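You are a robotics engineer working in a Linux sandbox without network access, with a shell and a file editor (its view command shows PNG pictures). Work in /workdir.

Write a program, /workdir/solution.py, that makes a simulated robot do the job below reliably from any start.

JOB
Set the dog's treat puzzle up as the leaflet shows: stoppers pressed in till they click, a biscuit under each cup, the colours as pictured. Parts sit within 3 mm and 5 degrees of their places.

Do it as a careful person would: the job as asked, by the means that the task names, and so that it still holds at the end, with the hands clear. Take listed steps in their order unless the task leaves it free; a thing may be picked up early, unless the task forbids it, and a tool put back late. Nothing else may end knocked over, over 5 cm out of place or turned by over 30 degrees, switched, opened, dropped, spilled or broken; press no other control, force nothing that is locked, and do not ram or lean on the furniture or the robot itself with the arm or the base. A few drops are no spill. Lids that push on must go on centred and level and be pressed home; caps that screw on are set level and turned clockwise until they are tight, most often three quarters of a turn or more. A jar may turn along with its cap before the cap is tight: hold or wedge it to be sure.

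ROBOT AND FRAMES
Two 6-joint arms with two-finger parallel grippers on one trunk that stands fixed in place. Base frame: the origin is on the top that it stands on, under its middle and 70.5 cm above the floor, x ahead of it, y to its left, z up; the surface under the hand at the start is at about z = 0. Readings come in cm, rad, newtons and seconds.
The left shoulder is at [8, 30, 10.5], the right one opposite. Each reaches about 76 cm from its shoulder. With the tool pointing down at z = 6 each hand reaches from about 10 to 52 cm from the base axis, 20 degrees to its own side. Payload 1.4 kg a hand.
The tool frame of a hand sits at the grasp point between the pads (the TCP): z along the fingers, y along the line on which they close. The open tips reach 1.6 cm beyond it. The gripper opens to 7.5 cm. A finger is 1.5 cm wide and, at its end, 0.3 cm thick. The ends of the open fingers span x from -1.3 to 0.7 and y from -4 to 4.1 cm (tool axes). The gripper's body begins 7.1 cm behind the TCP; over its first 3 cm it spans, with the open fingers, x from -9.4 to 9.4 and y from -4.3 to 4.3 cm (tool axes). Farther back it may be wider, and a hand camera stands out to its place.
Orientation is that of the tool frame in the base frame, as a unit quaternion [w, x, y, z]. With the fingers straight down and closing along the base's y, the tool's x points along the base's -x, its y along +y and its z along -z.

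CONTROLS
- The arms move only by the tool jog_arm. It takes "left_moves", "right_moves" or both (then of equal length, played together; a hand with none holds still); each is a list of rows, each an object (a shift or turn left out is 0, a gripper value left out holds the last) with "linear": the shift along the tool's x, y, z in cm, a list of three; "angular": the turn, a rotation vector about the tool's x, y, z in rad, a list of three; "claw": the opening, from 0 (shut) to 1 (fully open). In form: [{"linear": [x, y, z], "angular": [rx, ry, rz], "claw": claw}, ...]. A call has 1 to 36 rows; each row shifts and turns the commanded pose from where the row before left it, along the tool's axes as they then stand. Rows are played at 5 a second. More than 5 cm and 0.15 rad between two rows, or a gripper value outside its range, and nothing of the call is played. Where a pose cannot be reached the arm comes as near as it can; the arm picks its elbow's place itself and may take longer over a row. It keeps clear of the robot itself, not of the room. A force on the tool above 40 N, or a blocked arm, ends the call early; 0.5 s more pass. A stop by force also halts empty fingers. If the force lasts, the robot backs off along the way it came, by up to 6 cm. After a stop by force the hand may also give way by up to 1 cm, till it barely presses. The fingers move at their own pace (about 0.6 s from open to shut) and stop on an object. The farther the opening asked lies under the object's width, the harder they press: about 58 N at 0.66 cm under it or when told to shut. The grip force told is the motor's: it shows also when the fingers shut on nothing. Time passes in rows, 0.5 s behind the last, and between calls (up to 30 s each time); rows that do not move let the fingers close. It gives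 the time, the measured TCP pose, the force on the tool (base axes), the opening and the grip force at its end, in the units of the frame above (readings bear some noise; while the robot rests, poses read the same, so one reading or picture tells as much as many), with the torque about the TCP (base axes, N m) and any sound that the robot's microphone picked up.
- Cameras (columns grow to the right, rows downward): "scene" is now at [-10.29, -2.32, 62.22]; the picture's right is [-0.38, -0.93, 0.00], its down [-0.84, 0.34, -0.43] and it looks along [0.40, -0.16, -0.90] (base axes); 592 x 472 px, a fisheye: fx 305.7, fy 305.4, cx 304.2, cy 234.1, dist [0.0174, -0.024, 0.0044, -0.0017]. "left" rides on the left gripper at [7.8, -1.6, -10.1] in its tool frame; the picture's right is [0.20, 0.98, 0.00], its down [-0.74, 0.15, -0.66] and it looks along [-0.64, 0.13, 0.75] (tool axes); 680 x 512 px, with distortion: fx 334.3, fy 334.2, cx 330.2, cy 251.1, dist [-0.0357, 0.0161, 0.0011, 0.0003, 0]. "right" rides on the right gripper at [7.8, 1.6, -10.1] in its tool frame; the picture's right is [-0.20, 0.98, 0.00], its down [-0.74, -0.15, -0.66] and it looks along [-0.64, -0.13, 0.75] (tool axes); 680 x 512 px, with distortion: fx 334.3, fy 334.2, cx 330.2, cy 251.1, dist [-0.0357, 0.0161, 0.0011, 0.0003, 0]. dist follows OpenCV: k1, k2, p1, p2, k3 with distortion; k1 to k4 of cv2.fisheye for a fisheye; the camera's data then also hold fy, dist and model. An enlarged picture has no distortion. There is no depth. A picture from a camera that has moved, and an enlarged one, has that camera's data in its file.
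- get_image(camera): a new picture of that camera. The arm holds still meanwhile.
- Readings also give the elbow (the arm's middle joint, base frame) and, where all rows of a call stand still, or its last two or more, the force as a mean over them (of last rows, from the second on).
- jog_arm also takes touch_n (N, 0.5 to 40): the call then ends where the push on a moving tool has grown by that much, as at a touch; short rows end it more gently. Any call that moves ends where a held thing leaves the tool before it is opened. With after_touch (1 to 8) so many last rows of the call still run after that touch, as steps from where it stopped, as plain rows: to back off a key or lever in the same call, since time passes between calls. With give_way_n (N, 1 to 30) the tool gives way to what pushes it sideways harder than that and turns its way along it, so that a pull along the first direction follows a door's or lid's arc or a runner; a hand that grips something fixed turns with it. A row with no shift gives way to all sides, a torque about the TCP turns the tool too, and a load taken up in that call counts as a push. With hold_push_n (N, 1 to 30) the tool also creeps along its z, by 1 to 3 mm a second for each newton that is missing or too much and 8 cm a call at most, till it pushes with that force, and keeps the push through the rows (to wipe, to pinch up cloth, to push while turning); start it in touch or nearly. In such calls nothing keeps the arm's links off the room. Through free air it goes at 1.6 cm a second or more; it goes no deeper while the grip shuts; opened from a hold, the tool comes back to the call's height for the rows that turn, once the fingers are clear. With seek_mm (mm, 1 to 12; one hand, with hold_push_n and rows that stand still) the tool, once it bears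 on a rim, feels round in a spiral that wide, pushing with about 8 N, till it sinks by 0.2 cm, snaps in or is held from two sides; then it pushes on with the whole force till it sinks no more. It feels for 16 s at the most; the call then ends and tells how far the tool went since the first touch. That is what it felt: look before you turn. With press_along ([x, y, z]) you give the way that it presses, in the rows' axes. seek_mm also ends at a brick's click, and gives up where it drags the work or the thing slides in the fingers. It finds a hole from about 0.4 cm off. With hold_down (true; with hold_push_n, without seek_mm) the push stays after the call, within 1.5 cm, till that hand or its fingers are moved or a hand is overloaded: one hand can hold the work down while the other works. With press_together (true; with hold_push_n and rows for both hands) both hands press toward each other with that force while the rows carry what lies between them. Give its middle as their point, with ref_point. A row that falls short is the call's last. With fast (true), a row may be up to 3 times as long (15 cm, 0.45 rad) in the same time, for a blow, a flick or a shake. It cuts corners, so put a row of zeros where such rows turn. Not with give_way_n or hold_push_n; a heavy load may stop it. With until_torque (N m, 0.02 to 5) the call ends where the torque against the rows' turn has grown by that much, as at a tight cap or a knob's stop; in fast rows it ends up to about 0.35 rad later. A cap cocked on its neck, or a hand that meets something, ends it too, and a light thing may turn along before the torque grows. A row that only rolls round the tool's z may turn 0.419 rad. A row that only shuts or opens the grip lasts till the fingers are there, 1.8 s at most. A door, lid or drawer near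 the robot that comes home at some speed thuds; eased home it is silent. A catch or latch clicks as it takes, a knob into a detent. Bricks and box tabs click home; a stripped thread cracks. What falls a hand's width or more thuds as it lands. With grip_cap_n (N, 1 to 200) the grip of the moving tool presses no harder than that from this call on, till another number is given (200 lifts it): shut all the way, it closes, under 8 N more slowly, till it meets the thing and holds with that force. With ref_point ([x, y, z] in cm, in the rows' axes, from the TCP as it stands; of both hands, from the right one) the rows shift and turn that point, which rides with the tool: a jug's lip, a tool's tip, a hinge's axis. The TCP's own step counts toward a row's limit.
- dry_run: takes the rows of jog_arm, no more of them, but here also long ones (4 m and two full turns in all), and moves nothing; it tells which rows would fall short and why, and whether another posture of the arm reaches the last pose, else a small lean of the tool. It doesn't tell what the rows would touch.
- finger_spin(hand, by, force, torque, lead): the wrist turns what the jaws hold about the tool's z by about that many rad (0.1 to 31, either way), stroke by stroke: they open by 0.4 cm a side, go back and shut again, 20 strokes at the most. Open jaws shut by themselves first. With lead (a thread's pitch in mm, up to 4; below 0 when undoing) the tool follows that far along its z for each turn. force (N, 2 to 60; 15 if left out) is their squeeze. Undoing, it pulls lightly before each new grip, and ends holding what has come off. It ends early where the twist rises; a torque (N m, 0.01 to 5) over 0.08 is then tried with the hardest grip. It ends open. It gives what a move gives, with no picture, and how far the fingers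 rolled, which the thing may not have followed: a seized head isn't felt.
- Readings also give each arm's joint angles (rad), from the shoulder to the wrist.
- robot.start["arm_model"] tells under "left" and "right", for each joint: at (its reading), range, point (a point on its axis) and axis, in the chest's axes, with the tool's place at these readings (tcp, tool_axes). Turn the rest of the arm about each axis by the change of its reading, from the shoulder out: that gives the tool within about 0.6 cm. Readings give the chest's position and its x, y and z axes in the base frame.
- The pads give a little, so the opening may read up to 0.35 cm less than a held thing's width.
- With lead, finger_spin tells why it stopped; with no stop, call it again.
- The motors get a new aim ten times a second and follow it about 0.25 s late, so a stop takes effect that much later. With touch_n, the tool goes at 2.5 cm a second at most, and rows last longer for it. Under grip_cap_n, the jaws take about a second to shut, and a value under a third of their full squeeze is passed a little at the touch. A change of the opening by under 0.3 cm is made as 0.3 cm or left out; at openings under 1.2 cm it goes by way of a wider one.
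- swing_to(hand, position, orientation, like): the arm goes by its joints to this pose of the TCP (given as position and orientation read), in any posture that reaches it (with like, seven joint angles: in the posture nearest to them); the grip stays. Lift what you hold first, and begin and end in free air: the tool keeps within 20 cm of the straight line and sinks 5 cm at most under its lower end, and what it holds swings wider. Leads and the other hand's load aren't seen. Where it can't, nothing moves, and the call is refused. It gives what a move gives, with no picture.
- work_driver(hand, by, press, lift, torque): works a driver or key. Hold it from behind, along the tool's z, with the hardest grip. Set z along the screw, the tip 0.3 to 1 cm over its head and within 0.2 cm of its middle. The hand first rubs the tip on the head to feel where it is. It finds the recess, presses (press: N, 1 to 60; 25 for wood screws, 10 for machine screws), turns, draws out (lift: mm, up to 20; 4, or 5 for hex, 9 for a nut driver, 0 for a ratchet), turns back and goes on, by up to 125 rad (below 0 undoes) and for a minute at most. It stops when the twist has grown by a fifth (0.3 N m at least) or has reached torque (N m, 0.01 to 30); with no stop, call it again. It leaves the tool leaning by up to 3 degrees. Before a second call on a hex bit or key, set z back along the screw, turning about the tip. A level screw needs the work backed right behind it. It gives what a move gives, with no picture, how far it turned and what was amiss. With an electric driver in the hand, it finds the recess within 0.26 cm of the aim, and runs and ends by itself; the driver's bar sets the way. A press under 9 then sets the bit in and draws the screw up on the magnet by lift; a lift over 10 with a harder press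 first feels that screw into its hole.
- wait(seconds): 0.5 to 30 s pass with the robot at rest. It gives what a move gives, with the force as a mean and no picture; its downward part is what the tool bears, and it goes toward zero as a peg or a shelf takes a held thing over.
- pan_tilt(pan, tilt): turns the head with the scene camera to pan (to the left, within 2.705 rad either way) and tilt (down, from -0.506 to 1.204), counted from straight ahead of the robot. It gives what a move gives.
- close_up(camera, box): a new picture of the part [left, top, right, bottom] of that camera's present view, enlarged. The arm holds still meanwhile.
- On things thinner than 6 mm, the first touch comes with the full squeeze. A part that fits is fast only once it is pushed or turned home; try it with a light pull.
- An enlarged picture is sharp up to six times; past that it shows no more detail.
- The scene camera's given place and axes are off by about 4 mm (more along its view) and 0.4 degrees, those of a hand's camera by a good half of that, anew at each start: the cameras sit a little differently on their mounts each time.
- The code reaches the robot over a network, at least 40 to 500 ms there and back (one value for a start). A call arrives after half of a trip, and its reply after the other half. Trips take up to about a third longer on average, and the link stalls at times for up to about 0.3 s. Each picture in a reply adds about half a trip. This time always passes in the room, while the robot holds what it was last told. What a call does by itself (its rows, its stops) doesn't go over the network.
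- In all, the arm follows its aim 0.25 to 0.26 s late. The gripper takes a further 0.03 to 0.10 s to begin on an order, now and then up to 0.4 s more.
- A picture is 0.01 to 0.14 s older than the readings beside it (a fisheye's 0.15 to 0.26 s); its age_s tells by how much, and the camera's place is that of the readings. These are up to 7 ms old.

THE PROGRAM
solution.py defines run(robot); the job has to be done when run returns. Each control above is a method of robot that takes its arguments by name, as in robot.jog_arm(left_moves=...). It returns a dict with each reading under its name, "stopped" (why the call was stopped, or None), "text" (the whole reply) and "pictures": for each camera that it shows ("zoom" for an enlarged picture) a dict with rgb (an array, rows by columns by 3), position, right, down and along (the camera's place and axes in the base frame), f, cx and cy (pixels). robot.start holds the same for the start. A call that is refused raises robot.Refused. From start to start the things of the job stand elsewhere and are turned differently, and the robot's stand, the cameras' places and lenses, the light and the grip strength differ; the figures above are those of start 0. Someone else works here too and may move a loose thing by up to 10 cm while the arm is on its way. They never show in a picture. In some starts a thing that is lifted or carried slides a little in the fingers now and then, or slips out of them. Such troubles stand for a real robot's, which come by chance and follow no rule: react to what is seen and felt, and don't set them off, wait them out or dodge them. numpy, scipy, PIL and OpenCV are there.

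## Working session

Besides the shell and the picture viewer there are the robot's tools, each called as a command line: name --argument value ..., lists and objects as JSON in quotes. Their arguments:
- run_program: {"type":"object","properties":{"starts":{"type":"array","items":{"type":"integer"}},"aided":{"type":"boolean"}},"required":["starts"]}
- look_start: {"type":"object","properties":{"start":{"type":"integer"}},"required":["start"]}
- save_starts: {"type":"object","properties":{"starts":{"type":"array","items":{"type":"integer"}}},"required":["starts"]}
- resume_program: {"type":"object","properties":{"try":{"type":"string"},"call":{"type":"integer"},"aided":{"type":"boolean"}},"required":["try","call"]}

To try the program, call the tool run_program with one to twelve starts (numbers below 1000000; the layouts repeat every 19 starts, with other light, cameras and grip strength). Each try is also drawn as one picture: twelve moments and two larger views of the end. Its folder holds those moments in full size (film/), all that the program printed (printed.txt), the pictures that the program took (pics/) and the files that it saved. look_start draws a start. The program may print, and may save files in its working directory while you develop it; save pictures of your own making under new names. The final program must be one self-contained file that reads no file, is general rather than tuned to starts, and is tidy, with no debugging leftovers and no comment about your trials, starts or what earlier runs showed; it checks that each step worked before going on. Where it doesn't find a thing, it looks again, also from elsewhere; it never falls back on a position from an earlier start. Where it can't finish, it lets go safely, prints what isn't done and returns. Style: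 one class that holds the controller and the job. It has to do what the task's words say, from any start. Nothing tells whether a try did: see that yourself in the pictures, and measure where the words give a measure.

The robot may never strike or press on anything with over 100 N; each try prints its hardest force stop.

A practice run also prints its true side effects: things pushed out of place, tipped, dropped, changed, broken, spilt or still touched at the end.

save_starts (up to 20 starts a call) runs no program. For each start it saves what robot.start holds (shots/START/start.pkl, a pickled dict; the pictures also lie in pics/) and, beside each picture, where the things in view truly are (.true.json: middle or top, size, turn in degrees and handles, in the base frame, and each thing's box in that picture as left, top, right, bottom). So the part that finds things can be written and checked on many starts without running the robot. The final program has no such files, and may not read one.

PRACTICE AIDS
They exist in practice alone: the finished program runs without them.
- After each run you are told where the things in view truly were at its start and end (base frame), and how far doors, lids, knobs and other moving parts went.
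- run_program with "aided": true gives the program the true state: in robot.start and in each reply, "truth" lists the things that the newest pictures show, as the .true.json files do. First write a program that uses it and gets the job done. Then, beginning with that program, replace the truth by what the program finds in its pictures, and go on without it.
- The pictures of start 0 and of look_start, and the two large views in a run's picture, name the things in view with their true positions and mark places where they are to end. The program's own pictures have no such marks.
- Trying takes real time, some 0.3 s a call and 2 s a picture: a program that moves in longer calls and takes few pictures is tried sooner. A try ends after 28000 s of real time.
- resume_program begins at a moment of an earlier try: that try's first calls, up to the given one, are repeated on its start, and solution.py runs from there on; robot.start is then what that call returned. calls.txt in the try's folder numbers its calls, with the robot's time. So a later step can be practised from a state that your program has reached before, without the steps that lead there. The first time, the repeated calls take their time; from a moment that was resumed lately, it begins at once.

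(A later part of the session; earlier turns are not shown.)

View /workdir/runs/012_start0/film.png

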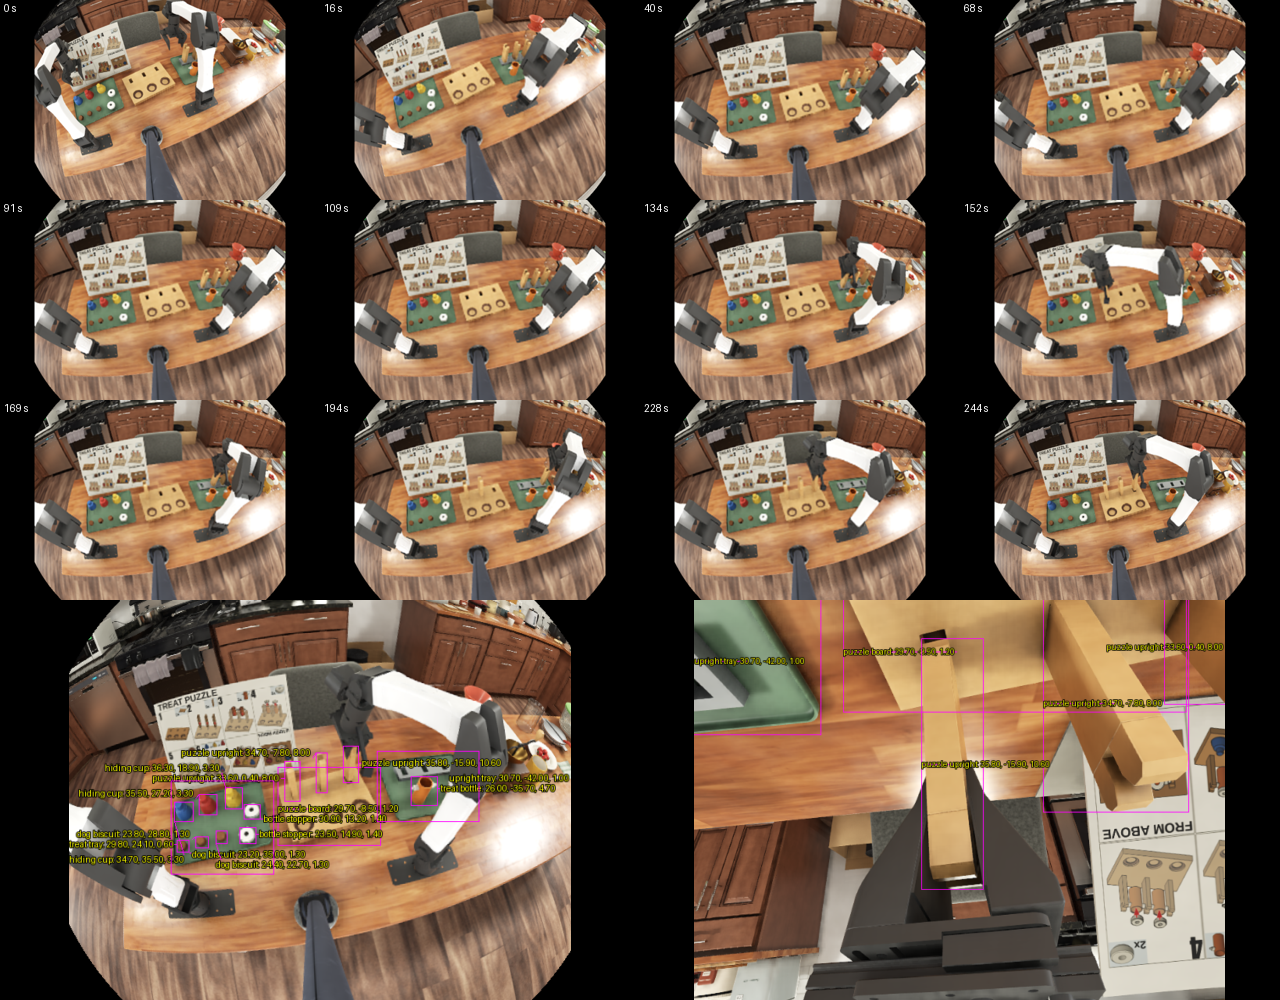

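```bash
cd /workdir && cat build.sh && cat src/a_geom.py
```

```text
#!/bin/sh
cd /workdir
cat src/a_geom.py src/b_parts.py src/c_arm.py src/d_job.py > tmp/core.py
if [ "$1" = final ]; then cp tmp/core.py solution.py; else cat tmp/core.py src/z_dev.py > solution.py; fi
python3 -m py_compile solution.py && wc -l solution.py; rm -rf __pycache__
"""Sets up the dog's treat puzzle in the leaflet's order: uprights, bottles, stoppers, biscuits, cups.

Lengths are in cm and poses are 4x4 matrices. Every part has a solid model. Its pose is measured by
fitting the model's edges to a picture; a held part and its seat are measured in the same picture,
so the errors of the arm and of the camera's mount drop out of the last correction.
"""
from itertools import permutations
from types import SimpleNamespace

import cv2
import numpy as np
from scipy.spatial import ConvexHull
from scipy.spatial.transform import Rotation

X, Y, Z = np.eye(3)
DEG = np.pi / 180


# ---------------------------------------------------------------- poses

def pose(rotation=None, position=(0, 0, 0)):
    T = np.eye(4)
    if rotation is not None:
        T[:3, :3] = rotation
    T[:3, 3] = position
    return T


def from_axes(axes, position):
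    u, _, vt = np.linalg.svd(np.transpose(axes))
    return pose(u @ vt, position)


def shift(x=0.0, y=0.0, z=0.0):
    return pose(None, (x, y, z))


def turn(vector):
    """The pose that turns about the origin by a rotation vector."""
    return pose(cv2.Rodrigues(np.asarray(vector, float))[0])


def turn_about(point, vector):
    return shift(*point) @ turn(vector) @ shift(*-np.asarray(point))


def inverse(T):
    return pose(T[:3, :3].T, -T[:3, :3].T @ T[:3, 3])


def carry(T, points):
    return np.asarray(points, float) @ T[:3, :3].T + T[:3, 3]


def rotvec(T):
    return Rotation.from_matrix(T[:3, :3]).as_rotvec()


def unit(v):
    v = np.asarray(v, float)
    return v / np.maximum(np.linalg.norm(v, axis=-1, keepdims=True), 1e-9)


def heading(T):
    """Direction of a pose's x axis seen from above, in degrees."""
    return np.degrees(np.arctan2(T[1, 0], T[0, 0]))


def tilt(T):
    """Angle between a pose's z axis and the vertical, in degrees."""
    return np.degrees(np.arccos(np.clip(T[2, 2], -1, 1)))


def wrap(degrees, period=360):
    return (degrees + period / 2) % period - period / 2


def level(position, yaw=0.0):
    return shift(*position) @ turn(Z * yaw * DEG)


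def tool_pose(position, yaw, lean):
    """Fingers down, leaning by `lean` degrees towards the heading `yaw` and closing across it."""
    return level(position, yaw) @ turn(Y * (180 - lean) * DEG)


def between(A, B, share):
    start, end = A[:3, 3], B[:3, 3]
    rotation = A[:3, :3] @ turn(rotvec(inverse(A) @ B) * share)[:3, :3]
    return pose(rotation, start + (end - start) * share)


def difference(A, B):
    """Shift and turn (base axes) that lead from pose A to pose B."""
    return np.r_[B[:3, 3] - A[:3, 3], rotvec(B @ inverse(A))]


# ---------------------------------------------------------------- solid models
# An edge sample is a row: point, tangent, and the normals of the two faces that meet there.

def line_samples(a, b, normal_a, normal_b, step=0.2):
    a, b = np.asarray(a, float), np.asarray(b, float)
    count = max(1, int(round(np.linalg.norm(b - a) / step)))
    points = a + np.outer((np.arange(count) + 0.5) / count, b - a)
    return np.hstack([points, np.tile(np.r_[unit(b - a), normal_a, normal_b], (count, 1))])


def ring_samples(centre, radius, slope_a, slope_b, count=48):
    """A level circle; a slope is the (radial, upward) normal of an adjoining face."""
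    angle = np.arange(count) * 2 * np.pi / count
    radial = np.c_[np.cos(angle), np.sin(angle), np.zeros(count)]
    normals = [radial * out + Z * up for out, up in (slope_a, slope_b)]
    return np.hstack([np.asarray(centre) + radius * radial, np.cross(Z, radial)] + normals)


def rim(centre, radius):
    """The edge of a round hole in a level face."""
    return ring_samples(centre, radius, (0, 1), (-0.2, -1), max(24, int(24 * radius)))


def moved_samples(T, samples):
    rows = samples.reshape(-1, 4, 3) @ T[:3, :3].T
    rows[:, 0] += T[:3, 3]
    return rows.reshape(-1, 12)


def core_of(corners, count=40):
    """Points spread through the inside of a convex solid."""
    mixes = np.random.default_rng(0).dirichlet(np.full(len(corners), 1.5 / len(corners)), count)
    return 0.8 * mixes @ corners + 0.2 * corners.mean(0)


def hull(points, step=0.2):
    """A convex solid with flat faces."""
    points = np.asarray(points, float)
    mesh = ConvexHull(points)
    edges = []
    for i, neighbours in enumerate(mesh.neighbors):
        for j in neighbours[neighbours > i]:
            normal_a, normal_b = mesh.equations[i, :3], mesh.equations[j, :3]
            if normal_a @ normal_b < 0.995:
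                a, b = np.intersect1d(mesh.simplices[i], mesh.simplices[j])
                edges.append(line_samples(points[a], points[b], normal_a, normal_b, step))
    planes = np.unique(mesh.equations.round(5), axis=0)
    return SimpleNamespace(planes=planes, edges=np.vstack(edges), corners=points, core=core_of(points), profile=None)


def stack(*layers, T=np.eye(4), step=0.2):
    """The hull of level rectangles, each given as (z, x from, x to, y from, y to)."""
    return hull(carry(T, [(x, y, z) for z, x0, x1, y0, y1 in layers for x in (x0, x1) for y in (y0, y1)]), step)


def lathe(profile, T=np.eye(4)):
    """A convex solid of revolution about the z axis of T, from (radius, height) pairs."""
    profile = np.asarray(profile, float)
    slopes = [(0, -1)] + [unit([dz, -dr]) for dr, dz in np.diff(profile, axis=0)] + [(0, 1)]
    rings = [ring_samples(Z * z, r, slopes[i], slopes[i + 1], max(16, int(24 * r)))
             for i, (r, z) in enumerate(profile)]
    angle = np.arange(16) * np.pi / 8
    corners = carry(T, np.vstack([np.c_[r * np.cos(angle), r * np.sin(angle), np.full(16, z)] for r, z in profile]))
    planes = np.unique(ConvexHull(corners).equations.round(5), axis=0)
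    return SimpleNamespace(planes=planes, edges=moved_samples(T, np.vstack(rings)), corners=corners,
                           core=core_of(corners), profile=profile, slopes=slopes[1:-1], frame=T)


def lathe_outline(solid, eye):
    """The lines along which a solid of revolution curves away from the eye."""
    eye = carry(inverse(solid.frame), eye)
    distance, bearing = np.hypot(eye[0], eye[1]), np.arctan2(eye[1], eye[0])
    lines = [np.zeros((0, 12))]
    for (r0, z0), (r1, z1), (out, up) in zip(solid.profile, solid.profile[1:], solid.slopes):
        cosine = (r0 - up * (eye[2] - z0) / out) / max(distance, 1e-6)
        for side in (-1, 1) if abs(cosine) < 1 else ():
            angle = bearing + side * np.arccos(cosine)
            radial = np.array([np.cos(angle), np.sin(angle), 0])
            a, b, normal = radial * r0 + Z * z0, radial * r1 + Z * z1, radial * out + Z * up
            towards = 0.1 * unit(eye - a)
            lines.append(line_samples(a, b, normal + towards, normal - towards))
    return moved_samples(solid.frame, np.vstack(lines))


def shape(solids, colours=(), rims=(), blur=0.03, **facts):
    """A thing made of convex solids, with the rims of its holes; `blur` is how unsure its outline is."""
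    points = np.vstack([solid.edges[::3, :3] for solid in solids] + [solid.corners for solid in solids])
    middle = (points.min(0) + points.max(0)) / 2
    return SimpleNamespace(solids=solids, colours=colours, rims=np.vstack([np.zeros((0, 12)), *rims]), blur=blur,
                           points=points, middle=middle, radius=np.linalg.norm(points - middle, axis=1).max(), **facts)


def clearance(bodies, obstacles, enough=3.0):
    """The least distance between two lists of (shape, pose); negative where they overlap."""
    least = enough
    for a, place_a in bodies:
        for b, place_b in obstacles:
            a_in_b = inverse(place_b) @ place_a
            for inner, outer, T in (a, b, a_in_b), (b, a, inverse(a_in_b)):
                points = carry(T, inner.points)
                points = points[np.linalg.norm(points - outer.middle, axis=1) < outer.radius + least]
                if len(points) == 0:
                    break
                least = min(least, *(-depth_in(solid, points).max() for solid in outer.solids))
    return least


def hidden_by(solid, points, eye, margin):
    """Which points have the solid, grown by the margin, between them and the eye."""
    start = points @ solid.planes[:, :3].T + solid.planes[:, 3] - margin
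    rate = (eye - points) @ solid.planes[:, :3].T
    at = -start / np.where(np.abs(rate) < 1e-9, 1e-9, rate)
    enter = np.where(rate <= -1e-9, at, 0).max(axis=1, initial=0)
    leave = np.where(rate > -1e-9, at, 1).min(axis=1, initial=1)
    return enter < leave


def depth_in(solid, points):
    """How far points lie inside a solid; outside it, minus a lower bound of their distance."""
    return -(points @ solid.planes[:, :3].T + solid.planes[:, 3]).max(axis=-1)


def hidden_by_others(points, eye, others):
    hidden, rays = np.zeros(len(points), bool), unit(points - eye)
    for other, place in others:
        back = inverse(place)
        near = np.linalg.norm(np.cross(rays, carry(place, other.middle) - eye), axis=1) < other.radius + other.blur
        for solid in other.solids if near.any() else ():
            hidden[near] |= hidden_by(solid, carry(back, points[near]), carry(back, eye), other.blur)
    return hidden


def visible_edges(part, T, eye):
    """The part's edge samples that the eye sees, which lie on its outline, and their solids' numbers."""
    local_eye = carry(inverse(T), eye)
    groups = []
    for solid in part.solids:
        samples = solid.edges
        if solid.profile is not None:
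            samples = np.vstack([samples, lathe_outline(solid, local_eye)])
        for other in part.solids:
            if other is not solid:
                samples = samples[depth_in(other, samples[:, :3]) < -0.015]
        groups.append(samples)
    groups[0] = np.vstack([groups[0], part.rims])
    samples = np.vstack(groups)
    owner = np.repeat(np.arange(len(groups)), [len(group) for group in groups])
    sight = local_eye - samples[:, :3]
    front_a, front_b = (samples[:, 6:9] * sight).sum(1) > 0, (samples[:, 9:] * sight).sum(1) > 0
    seen, outline = front_a | front_b, front_a ^ front_b
    for solid in part.solids:
        seen[seen] = ~hidden_by(solid, samples[seen, :3], local_eye, -0.02)
    return samples[seen], outline[seen], owner[seen]


# ---------------------------------------------------------------- pictures

def make_view(picture):
    """A picture with its camera; `T` is the camera's pose."""
    rgb = np.ascontiguousarray(picture["rgb"][..., :3], np.float32)
    return SimpleNamespace(
        smooth=cv2.GaussianBlur(rgb, (0, 0), 0.7), hiders=[],
        T=from_axes([picture["right"], picture["down"], picture["along"]], picture["position"]),
        size=np.array(rgb.shape[1::-1]), f=np.array([picture["f"], picture.get("fy", picture["f"])]),
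        centre=np.array([picture["cx"], picture["cy"]]), fisheye=picture.get("model") == "fisheye",
        dist=np.asarray(picture.get("dist", np.zeros(5)), float))


def project(view, points):
    """Pixels of points in the base frame; points behind the camera land far outside the picture."""
    local = carry(inverse(view.T), points)
    depth = np.maximum(local[..., 2], 1e-3)
    x, y, k = local[..., 0] / depth, local[..., 1] / depth, view.dist
    r2 = x * x + y * y
    if view.fisheye:
        radius = np.sqrt(r2) + 1e-9
        angle = np.arctan(radius)
        gain = angle / radius * np.polyval([k[3], k[2], k[1], k[0], 1], angle * angle)
        x, y = x * gain, y * gain
    else:
        r2 = np.minimum(r2, 2.5)
        gain = 1 + r2 * (k[0] + r2 * (k[1] + r2 * k[4]))
        skew = 2 * np.clip(k[2] * y + k[3] * x, -0.1, 0.1)
        x, y = x * (gain + skew) + k[3] * r2, y * (gain + skew) + k[2] * r2
    return np.stack([x, y], -1) * view.f + view.centre


def in_picture(view, pixels, margin=3):
    return ((pixels > margin) & (pixels < view.size - 1 - margin)).all(-1)


def sample(image, pixels):
    """The image's values at pixels, given as an array of any shape that ends in 2."""
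    flat = np.clip(pixels.reshape(-1, 2), -10, 5000).astype(np.float32)
    count = len(flat)
    flat = np.vstack([flat, np.zeros((256 - count % 256, 2), np.float32)]).reshape(-1, 256, 2)
    values = cv2.remap(image, flat, None, cv2.INTER_LINEAR, borderMode=cv2.BORDER_REPLICATE)
    return values.reshape(-1, *image.shape[2:])[:count].reshape(pixels.shape[:-1] + image.shape[2:])


def chroma(rgb):
    """Colour without brightness: a point in the plane whose angle is the hue; grey lies at 0."""
    rgb = np.asarray(rgb, float)
    return rgb @ np.array([[1, 0], [-0.5, 0.866], [-0.5, -0.866]]) / (rgb.sum(-1, keepdims=True) + 20)


def likeness(colours, reference, slack=1.0):
    """1 where colours have the reference's chroma, falling quickly with hue and slowly with saturation."""
    size = np.linalg.norm(reference, axis=-1)
    along = unit(reference + 1e-6)
    offset = chroma(colours) - reference
    saturation = (offset * along).sum(-1) / (0.05 + 0.4 * size)
    hue = (offset * along[..., ::-1] * [1, -1]).sum(-1) / (0.035 + 0.03 * size)
    return np.exp(-0.5 * (saturation ** 2 + hue ** 2) / slack ** 2)


def resemblance(colours, rgb):
    """How like a colour the colours are, allowing for light and shade."""
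    brightness = np.log((np.sum(colours, axis=-1) + 20) / sum(rgb))
    return likeness(colours, chroma(rgb)) * np.exp(-0.5 * (brightness / 0.55) ** 2)


def in_sight(view, points, others):
    hidden = hidden_by_others(points, view.T[:3, 3], [*others, *view.hiders])
    return in_picture(view, project(view, points)) & ~hidden


def seen_colours(view, points, others=()):
    """The picture's colours at those of the points that it shows."""
    return sample(view.smooth, project(view, points[in_sight(view, points, others)]))


def edge_candidates(view, part, T, others, reach):
    """For each visible edge sample, the likeliest colour steps across it within `reach` cm."""
    samples, outline, owner = visible_edges(part, T, view.T[:3, 3])
    keep = in_sight(view, carry(T, samples[:, :3]), others)
    if (keep & outline).sum() < 3:
        return None
    sight = keep[outline].mean()
    samples, outline, owner = samples[keep], outline[keep], owner[keep]
    placed = moved_samples(T, samples)
    points = placed[:, :3]
    pixels = project(view, points)
    along = unit(project(view, points + 0.01 * placed[:, 3:6]) - pixels)
    across = along[:, ::-1] * [1, -1]
    outward = project(view, points + 0.01 * (placed[:, 6:9] + placed[:, 9:])) - pixels
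    across *= np.where((outward * across).sum(1) < 0, -1, 1)[:, None]
    scale = view.f[0] / np.median(np.linalg.norm(points - view.T[:3, 3], axis=1))
    span = max(2.5, reach * scale)
    step = max(0.5, span / 30)
    offsets = np.arange(-np.ceil(span / step) - 2, np.ceil(span / step) + 3) * step
    line = pixels[:, None] + offsets[:, None] * across[:, None]
    profile = sum(sample(view.smooth, line + side * along[:, None]) for side in (-2, 0, 2)) / 3
    slope = np.linalg.norm(profile[:, 2:] - profile[:, :-2], axis=2)
    peaks = np.where((slope[:, 1:-1] > slope[:, :-2]) & (slope[:, 1:-1] >= slope[:, 2:]), slope[:, 1:-1], 0)
    best = np.argsort(-peaks, axis=1)[:, :5]
    before, top, after = (np.take_along_axis(slope, best + i, 1) for i in range(3))
    refinement = np.clip(0.5 * (before - after) / np.minimum(before - 2 * top + after, -1e-6), -1, 1)
    offset = offsets[best + 2] + refinement * step
    strength = np.maximum(np.take_along_axis(peaks, best, 1) - 2, 0)
    weight = strength / (strength + 6)
    inner, outer = (sample(view.smooth, pixels[:, None] + (offset + side)[..., None] * across[:, None])
                    for side in (-2, 2))
    for number, solid in enumerate(part.solids):
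        rows = outline & (owner == number)
        colours = seen_colours(view, carry(T, solid.core), others) if rows.any() else ()
        if len(colours) > 3:
            own = np.median(chroma(colours), axis=0)
            weight[rows] *= (0.2 + 0.8 * likeness(inner[rows], own, 1.5)) * (1 - 0.4 * likeness(outer[rows], own))
    weight[~outline] *= 0.3
    return SimpleNamespace(view=view, points=samples[:, :3], outline=outline, pixels=pixels, across=across,
                           offset=offset, weight=weight, span=span, scale=scale, sight=sight)


def edge_slopes(found, T, pivot):
    """By how many pixels each sample moves across its edge for 1 cm along each of the pivot's axes."""
    points = carry(T, found.points)
    pixels = project(found.view, points)
    return np.stack([((project(found.view, points + 1e-3 * axis) - pixels) * found.across).sum(1) * 1e3
                     for axis in (T @ pivot)[:3, :3].T], 1)


def best_shift(found, T, pivot, spread, reach):
    """The shift within reach at which the most edge samples meet a candidate."""
    ranges = [np.linspace(-1, 1, 11) * min(reach, 3 * s) if s > reach / 12 else [0.0] for s in spread[:3]]
    shifts = np.stack(np.meshgrid(*ranges), -1).reshape(-1, 3)
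    votes, total = np.zeros(len(shifts)), 0
    for f in found:
        some = slice(None, None, 1 + len(f.points) // 250)
        gaps = f.offset[some, None] - (edge_slopes(f, T, pivot)[some] @ shifts.T)[..., None]
        near = np.maximum(1 - np.abs(gaps) / max(1.5, f.span / 4), 0)
        votes += (near * f.weight[some, None]).max(2).sum(0)
        total += len(gaps)
    return shifts[np.argmax(votes - 0.01 * total * ((shifts / spread[:3]) ** 2).sum(1))]


def edge_residuals(found, T, tolerance):
    """Each sample's distance in pixels to its likeliest candidate, with that match's weight."""
    moved = ((project(found.view, carry(T, found.points)) - found.pixels) * found.across).sum(1)
    gaps = found.offset - moved[:, None]
    weights = found.weight / (1 + (gaps / tolerance) ** 2) ** 2
    best = weights.argmax(1)[:, None]
    return np.take_along_axis(gaps, best, 1)[:, 0], np.take_along_axis(weights, best, 1)[:, 0]


def fit(views, part, guess, spread, reach, others=(), start=None, pivot=None):
    """Fits a part's pose to the edges in the views, looking up to `reach` cm from `start` or the guess.

    `spread` is how far the pose may be from the guess: three shifts (cm) and three turns (degrees)
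    in the frame `pivot`, by default the part's own axes at its middle. The result's `share` tells
    how clearly the outline showed, from 0 to 1, and `sight` how much of it was in sight.
    """
    def candidates(distance):
        return [f for f in (edge_candidates(view, part, T, others, distance) for view in views) if f]

    spread = np.asarray(spread, float)
    prior = 1 / np.r_[spread[:3], spread[3:] * DEG] ** 2
    pivot = shift(*part.middle) if pivot is None else pivot
    back = inverse(pivot)
    T = guess if start is None else start
    if reach > 0.25:
        T = T @ pivot @ shift(*best_shift(candidates(reach), T, pivot, spread, reach)) @ back
        reach *= 0.6
    reaches = [reach]
    while reaches[-1] > 0.1:
        reaches.append(reaches[-1] * 0.55)
    for stage in reaches + reaches[-1:]:
        found = candidates(stage)
        for narrowing in (0.6, 0.45, 0.35, 0.25):
            offset = inverse(guess @ pivot) @ T @ pivot
            normal, pull = np.diag(prior), -prior * np.r_[offset[:3, 3], rotvec(offset)]
            for f in found:
                gaps, weights = edge_residuals(f, T, max(f.span * narrowing, 0.7))
                weights = weights / (0.3 + (0.02 * f.scale) ** 2)
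                slopes = edge_slopes(f, T, pivot)
                jacobian = np.hstack([slopes, np.cross(carry(back, f.points), slopes)])
                normal += jacobian.T @ (jacobian * weights[:, None])
                pull += jacobian.T @ (gaps * weights)
            step = np.linalg.solve(normal, pull)
            T = T @ pivot @ shift(*step[:3]) @ turn(step[3:]) @ back
    weights = np.concatenate([[]] + [edge_residuals(f, T, 1.0 + 0.03 * f.scale)[1][f.outline] for f in found])
    return SimpleNamespace(T=T, share=weights.sum() / max(len(weights), 12), sight=sum(f.sight for f in found),
                           information=normal)


def colour_match(view, part, T, others=()):
    """How well the picture has the part's colour where its bulk would be, from 0 to 1."""
    core = np.vstack([solid.core for solid, colour in zip(part.solids, part.colours) if colour == part.colours[0]])
    colours = seen_colours(view, carry(T, core), others)
    return np.percentile(resemblance(colours, part.colours[0]), 65) if len(colours) > 5 else 0.0


def search(view, part, attitudes, places, count):
    """The likeliest poses of a part in a picture: one of the attitudes, shifted to one of the places."""
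    palette = list(dict.fromkeys(part.colours))
    alike = np.dstack([resemblance(view.smooth, colour) for colour in palette]).astype(np.float32)
    likely = cv2.blur(alike[..., 0], (15, 15))
    eye, poses, scores = view.T[:3, 3], [], []
    for attitude in attitudes:
        pixels = project(view, places + carry(attitude, part.middle))
        spots = places[in_picture(view, pixels) & (sample(likely, pixels) > 0.2)]
        tiles = np.unique(spots // 12, axis=0, return_inverse=True)[1].ravel()
        for tile in (spots[tiles == number] for number in np.unique(tiles)):
            samples, outline, owner = visible_edges(part, attitude, eye - tile.mean(0))
            some = np.flatnonzero(outline)[::1 + outline.sum() // 60]
            samples = moved_samples(attitude, samples[some])
            across = unit(np.cross(samples[:, 3:6], samples[:, :3] + tile.mean(0) - eye))
            across *= part.grain * np.sign((across * (samples[:, 6:9] + samples[:, 9:])).sum(1))[:, None]
            inner, outer = (project(view, tile[:, None] + samples[:, :3] + side * across) for side in (-1, 1))
            own = np.s_[:, np.arange(len(some)), np.array([palette.index(part.colours[i]) for i in owner[some]], int)]
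            step = np.linalg.norm(sample(view.smooth, inner) - sample(view.smooth, outer), axis=-1)
            edge = step / (step + 25) * sample(alike, inner)[own] * (1 - 0.5 * sample(alike, outer)[own])
            score = (edge * in_picture(view, outer)).sum(1) / max(len(some), 1)
            best = np.argsort(-score)[:60]
            poses += [shift(*place) @ attitude for place in tile[best]]
            scores += list(score[best])
    chosen = []
    for i in np.argsort(scores)[::-1]:
        if len(chosen) == count or scores[i] < 0.1:
            break
        if all(np.linalg.norm(carry(poses[i], part.middle) - carry(T, part.middle)) > 2 for T in chosen):
            chosen.append(poses[i])
    return chosen
```

```bash
cd /workdir && cat src/b_parts.py && cat src/c_arm.py
```

```text
# ---------------------------------------------------------------- the puzzle's parts
# The board's x axis points from its wells to its mortises. A part's origin is the middle of its underside.

WOOD, WHITE = (205, 165, 105), (225, 224, 220)
BOARD_TOP, TRAY_FLOOR = 2.4, 0.4
COLUMNS = (8.3, 0.0, -8.3)
MORTISES = [shift(5, y, 0.9) for y in COLUMNS]
CRADLES = [shift(5, y, 6.49) for y in (4.15, -4.15)]
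WELLS = [shift(-5, y, 1.9) for y in COLUMNS]
MOUTH = shift(z=7.85)
PAD = np.array([-0.3, 0, 0.9])


def upright_solids(T=np.eye(4)):
    solids = [[(1.5, -2, 2, -0.8, 0.8), (11.85, -2, 2, -0.8, 0.8)],
              [(0, -1.37, 1.37, -0.67, 0.67), (0.13, -1.5, 1.5, -0.8, 0.8), (1.5, -1.5, 1.5, -0.8, 0.8)]]
    prong = (11.85, 0.47, 2), (13.4, 0.47, 2), (13.8, 0.685, 2), (14.2, 0.9, 1.6)
    solids += [[(z, side * inner, side * outer, -0.8, 0.8) for z, inner, outer in prong] for side in (-1, 1)]
    return [stack(*layers, T=T) for layers in solids]


def pin_solids(side):
    T = shift(z=6.66) @ turn(X * side * 90 * DEG)
    return [lathe([(0.8, 1.9), (0.8, 3.08), (0.66, 3.22)], T), lathe([(0.4, 3.22), (0.4, 3.86), (0.26, 4)], T)]


def board_rims():
    corners = np.array([(1.55, 0.85), (-1.55, 0.85), (-1.55, -0.85), (1.55, -0.85)])
    for y in COLUMNS:
        yield rim((-5, y, BOARD_TOP), 2.72)
        for a, b in zip(corners, np.roll(corners, 1, axis=0)):
            inward = np.r_[-0.2 * unit(a + b), -1]
            yield line_samples(np.r_[a + (5, y), BOARD_TOP], np.r_[b + (5, y), BOARD_TOP], Z, inward, 0.15)


def grasps(*kinds):
    """Ways to hold a part, from (turn about it, height of the pads, its width there, dislike)."""
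    return [SimpleNamespace(T=tool_pose(Z * height, yaw, lean) @ shift(*-PAD), width=width,
                            cost=dislike + ((lean - 22) / 12) ** 2)
            for yaw, height, width, dislike in kinds for lean in (15, 22, 29, 36, 43)]


def part(name, solids, colours, rims=(), **facts):
    """A loose part. `period` is the turn after which it looks the same, `force` the grip on it,
    `entry` the height above its seat at which it can first touch and `play` its tolerance there."""
    return shape(solids, colours, rims, name=name, grain=0.3, **facts)


def cup(name, colour):
    solids = [lathe([(2.5, 0), (2.61, 0.11), (2.61, 0.8), (2.0, 3.4), (1.2, 3.9)]),
              lathe([(1.2, 3.9), (1.2, 5.5), (1.0, 5.7)])]
    return part(name, solids, [colour] * 2, period=15, grasps=grasps((0, 5.0, 2.4, 0)),
                force=18, entry=0.5, play=0.1, hover=3.5)


SLAB = stack((0, -9.2, 9.2, -12.5, 12.5), (BOARD_TOP, -9.2, 9.2, -12.5, 12.5), step=0.4)
BOARD = shape([SLAB], [(235, 195, 130)], board_rims(), name="board", grain=0.5)
FRAME = shape([SLAB] + [solid for seat in MORTISES for solid in upright_solids(seat)], [WOOD] * 13, board_rims(),
              name="board")
LEAFLET = shape([stack((0, 0, 19, -21, 21), (26.4, 14.5, 14.6, -21, 21), step=0.8)], [(185, 183, 175)],
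                name="leaflet", grain=0.8)
PICTURED_WELLS = [(2.2, y, 4.05) for y in (-12.2, -15.3, -18.3)]
UPRIGHT = part("upright", upright_solids(), [WOOD] * 4, period=180, grasps=grasps((0, 9.5, 1.6, 0), (90, 10.5, 4.0, 6)),
               force=55, entry=1.5, play=0.1, hover=3.5)
BOTTLE = part("bottle", [lathe([(1.92, 0), (2.1, 0.18), (2.1, 8.5)]), *pin_solids(1), *pin_solids(-1)],
              [(205, 122, 52)] + [WHITE] * 4, [rim(Z * 8.5, 1.74)], period=180,
              grasps=grasps((90, 7.3, 4.2, 0), (60, 7.5, 4.2, 0), (120, 7.5, 4.2, 0), (0, 8.45, 4.2, 3)),
              force=25, entry=2.75, play=0.12, hover=5.0)
STOPPER = part("stopper", [lathe([(2.16, 0.65), (2.16, 1.76), (1.96, 1.96)]), lathe([(1.58, 0), (1.7, 0.18), (1.7, 0.65)])],
               [WHITE] * 2, [rim(Z * 1.96, 0.7)], period=15, grasps=grasps((0, 1.6, 4.3, 0)),
               force=50, entry=0.65, play=0.1, hover=2.8)
BISCUIT = part("biscuit", [lathe([(1.2, 0), (1.45, 0.25), (1.45, 1.55), (1.2, 1.8)])], [(135, 88, 58)], period=15,
               grasps=grasps((0, 1.45, 2.9, 0)), force=6, entry=0.5, play=0.12, hover=2.5)
CUPS = [cup("red cup", (180, 60, 50)), cup("yellow cup", (215, 185, 70)), cup("blue cup", (60, 100, 165))]
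KIT = [UPRIGHT] * 3 + [BOTTLE] * 2 + [STOPPER] * 2 + [BISCUIT] * 3 + CUPS


def table_places(x_range, y_range, z, step):
    return np.stack(np.meshgrid(np.arange(*x_range, step), np.arange(*y_range, step), [z]), -1).reshape(-1, 3)


# ---------------------------------------------------------------- the arms
# Joint angles `q` are the true ones: the readings plus the offsets that calibration finds.

def gripper(gap, side):
    """The hand in its tool frame: fingers, their carriage, the body, the wrist and the camera."""
    solids = []
    for finger in (-1, 1):
        tip, knee, root = [(z, x, 0.58, finger * gap / 2, finger * (gap / 2 + thickness))
                           for z, x, thickness in ((1.51, -0.62, 0.28), (-0.85, -2.47, 0.65), (-5.5, -6.87, 2.6))]
        solids += [stack(tip, knee, step=0.1), stack(knee, root)]
    half, y = max(4.5, gap / 2 + 3), -1.7 * side
    blocks = [(-5.5, -9, -9.6, 0.65, -half, half), (-9, -15, -7.3, -1.5, -2.9, 2.9), (-15, -22, -9, 1, -4, 4),
              (-9.3, -12.7, 6.9, 10.3, y - 1.5, y + 1.5)]
    solids += [stack((z0, *outline), (z1, *outline), step=0.5) for z0, z1, *outline in blocks]
    return shape(solids[:-1], blur=0.25), shape(solids)


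def make_arm(start, name):
    model = start["arm_model"][name]
    chest = from_axes(start["chest axes"], start["chest position"])
    moving = np.linalg.norm(model["axis"], axis=1) > 0.5
    axes = unit(np.array(model["axis"])[moving]) @ chest[:3, :3].T
    points = carry(chest, np.array(model["point"])[moving])
    at = np.array(model["at"])[moving]
    arm = SimpleNamespace(name=name, side=1 if name == "left" else -1, moving=moving, axes=axes, points=points, at=at,
                          limits=np.array(model["range"])[moving].T, offsets=np.zeros(6), q=at,
                          home=chest @ from_axes(model["tool_axes"], model["tcp"]), held=None, parked=False)
    arm.read_mount = arm.mount = inverse(read_tool(start, name)) @ make_view(start["pictures"][name]).T
    return arm


def read_tool(reply, name):
    rotation = Rotation.from_quat(np.roll(reply[name + "_orientation"], -1))
    return pose(rotation.as_matrix(), reply[name + "_position"])


def forward(arm, q):
    """The tool's pose at these joint angles, and its Jacobian."""
    T, axes, points = np.eye(4), np.zeros((6, 3)), np.zeros((6, 3))
    for i, angle in enumerate(q - arm.at):
        axes[i], points[i] = T[:3, :3] @ arm.axes[i], carry(T, arm.points[i])
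        rotation = cv2.Rodrigues(arm.axes[i] * angle)[0]
        T = T @ pose(rotation, arm.points[i] - rotation @ arm.points[i])
    T = T @ arm.home
    return T, np.hstack([np.cross(axes, T[:3, 3] - points), axes]).T


def tool_at(arm, q=None):
    return forward(arm, arm.q if q is None else q)[0]


def bearing(arm, point):
    """The direction from the arm's base to a point, in degrees."""
    return np.degrees(np.arctan2(point[1] - arm.points[0, 1], point[0] - arm.points[0, 0]))


def solve(arm, T, q=None, margin=0.01):
    """Joint angles for a tool pose; at a joint's limit the orientation gives way, not the position."""
    if q is None:
        swing = (bearing(arm, T[:3, 3]) - bearing(arm, arm.home[:3, 3])) * DEG * arm.axes[0, 2]
        q = np.r_[arm.at[0] + swing, arm.at[1:]]
    low, high = arm.limits + arm.offsets + [[margin], [-margin]]
    weights = np.array([1, 1, 1, 5, 5, 5])
    for _ in range(30):
        now, jacobian = forward(arm, q)
        error, jacobian = difference(now, T) * weights, jacobian * weights[:, None]
        for _ in range(2):
            step = np.linalg.solve(jacobian.T @ jacobian + 0.05 * np.eye(6), jacobian.T @ error)
            jacobian = jacobian * ~((q <= low) & (step < 0) | (q >= high) & (step > 0))
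        q = np.clip(q + step / max(1, np.abs(step).max() / 0.5), low, high)
        if np.abs(step).max() < 2e-5:
            break
    return q


def reaches(arm, T, q):
    error = difference(tool_at(arm, q), T)
    return np.linalg.norm(error[:3]) < 0.1 and np.linalg.norm(error[3:]) < 0.5 * DEG


def steps_between(A, B, length, angle):
    error = difference(A, B)
    count = int(np.ceil(max(np.linalg.norm(error[:3]) / length, np.linalg.norm(error[3:]) / angle, 1e-6)))
    return [between(A, B, (i + 1) / count) for i in range(count)]


def glide(arm, q, T, pace=2.0):
    """The joint path that takes the tool from q straight to T."""
    path = [q]
    for waypoint in steps_between(tool_at(arm, q), T, pace, 0.08):
        path.append(solve(arm, waypoint, path[-1]))
    return path


def sweep(start, end):
    """The joint path that eases from one set of angles to another."""
    count = 2 + int(np.abs(end - start).max() / 0.06)
    return [start + (end - start) * share for share in 0.5 - 0.5 * np.cos(np.linspace(0, np.pi, count))]


def rows_along(arm, path):
    """Rows for jog_arm that follow a joint path."""
    poses = [tool_at(arm, path[0] - arm.offsets)]
    for q in path[1:]:
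        poses += steps_between(poses[-1], tool_at(arm, q - arm.offsets), 4.5, 0.14)
    steps = [inverse(a) @ b for a, b in zip(poses, poses[1:])]
    return [{"linear": step[:3, 3].tolist(), "angular": rotvec(step).tolist()} for step in steps]


def post(x, y, radius, height):
    return shape([lathe([(radius, 0), (radius, height)])]), shift(x, y)


ROBOT = [post(6, 30, 5.5, 25), post(6, -30, 5.5, 25), post(3, 0, 4.5, 50)]
```

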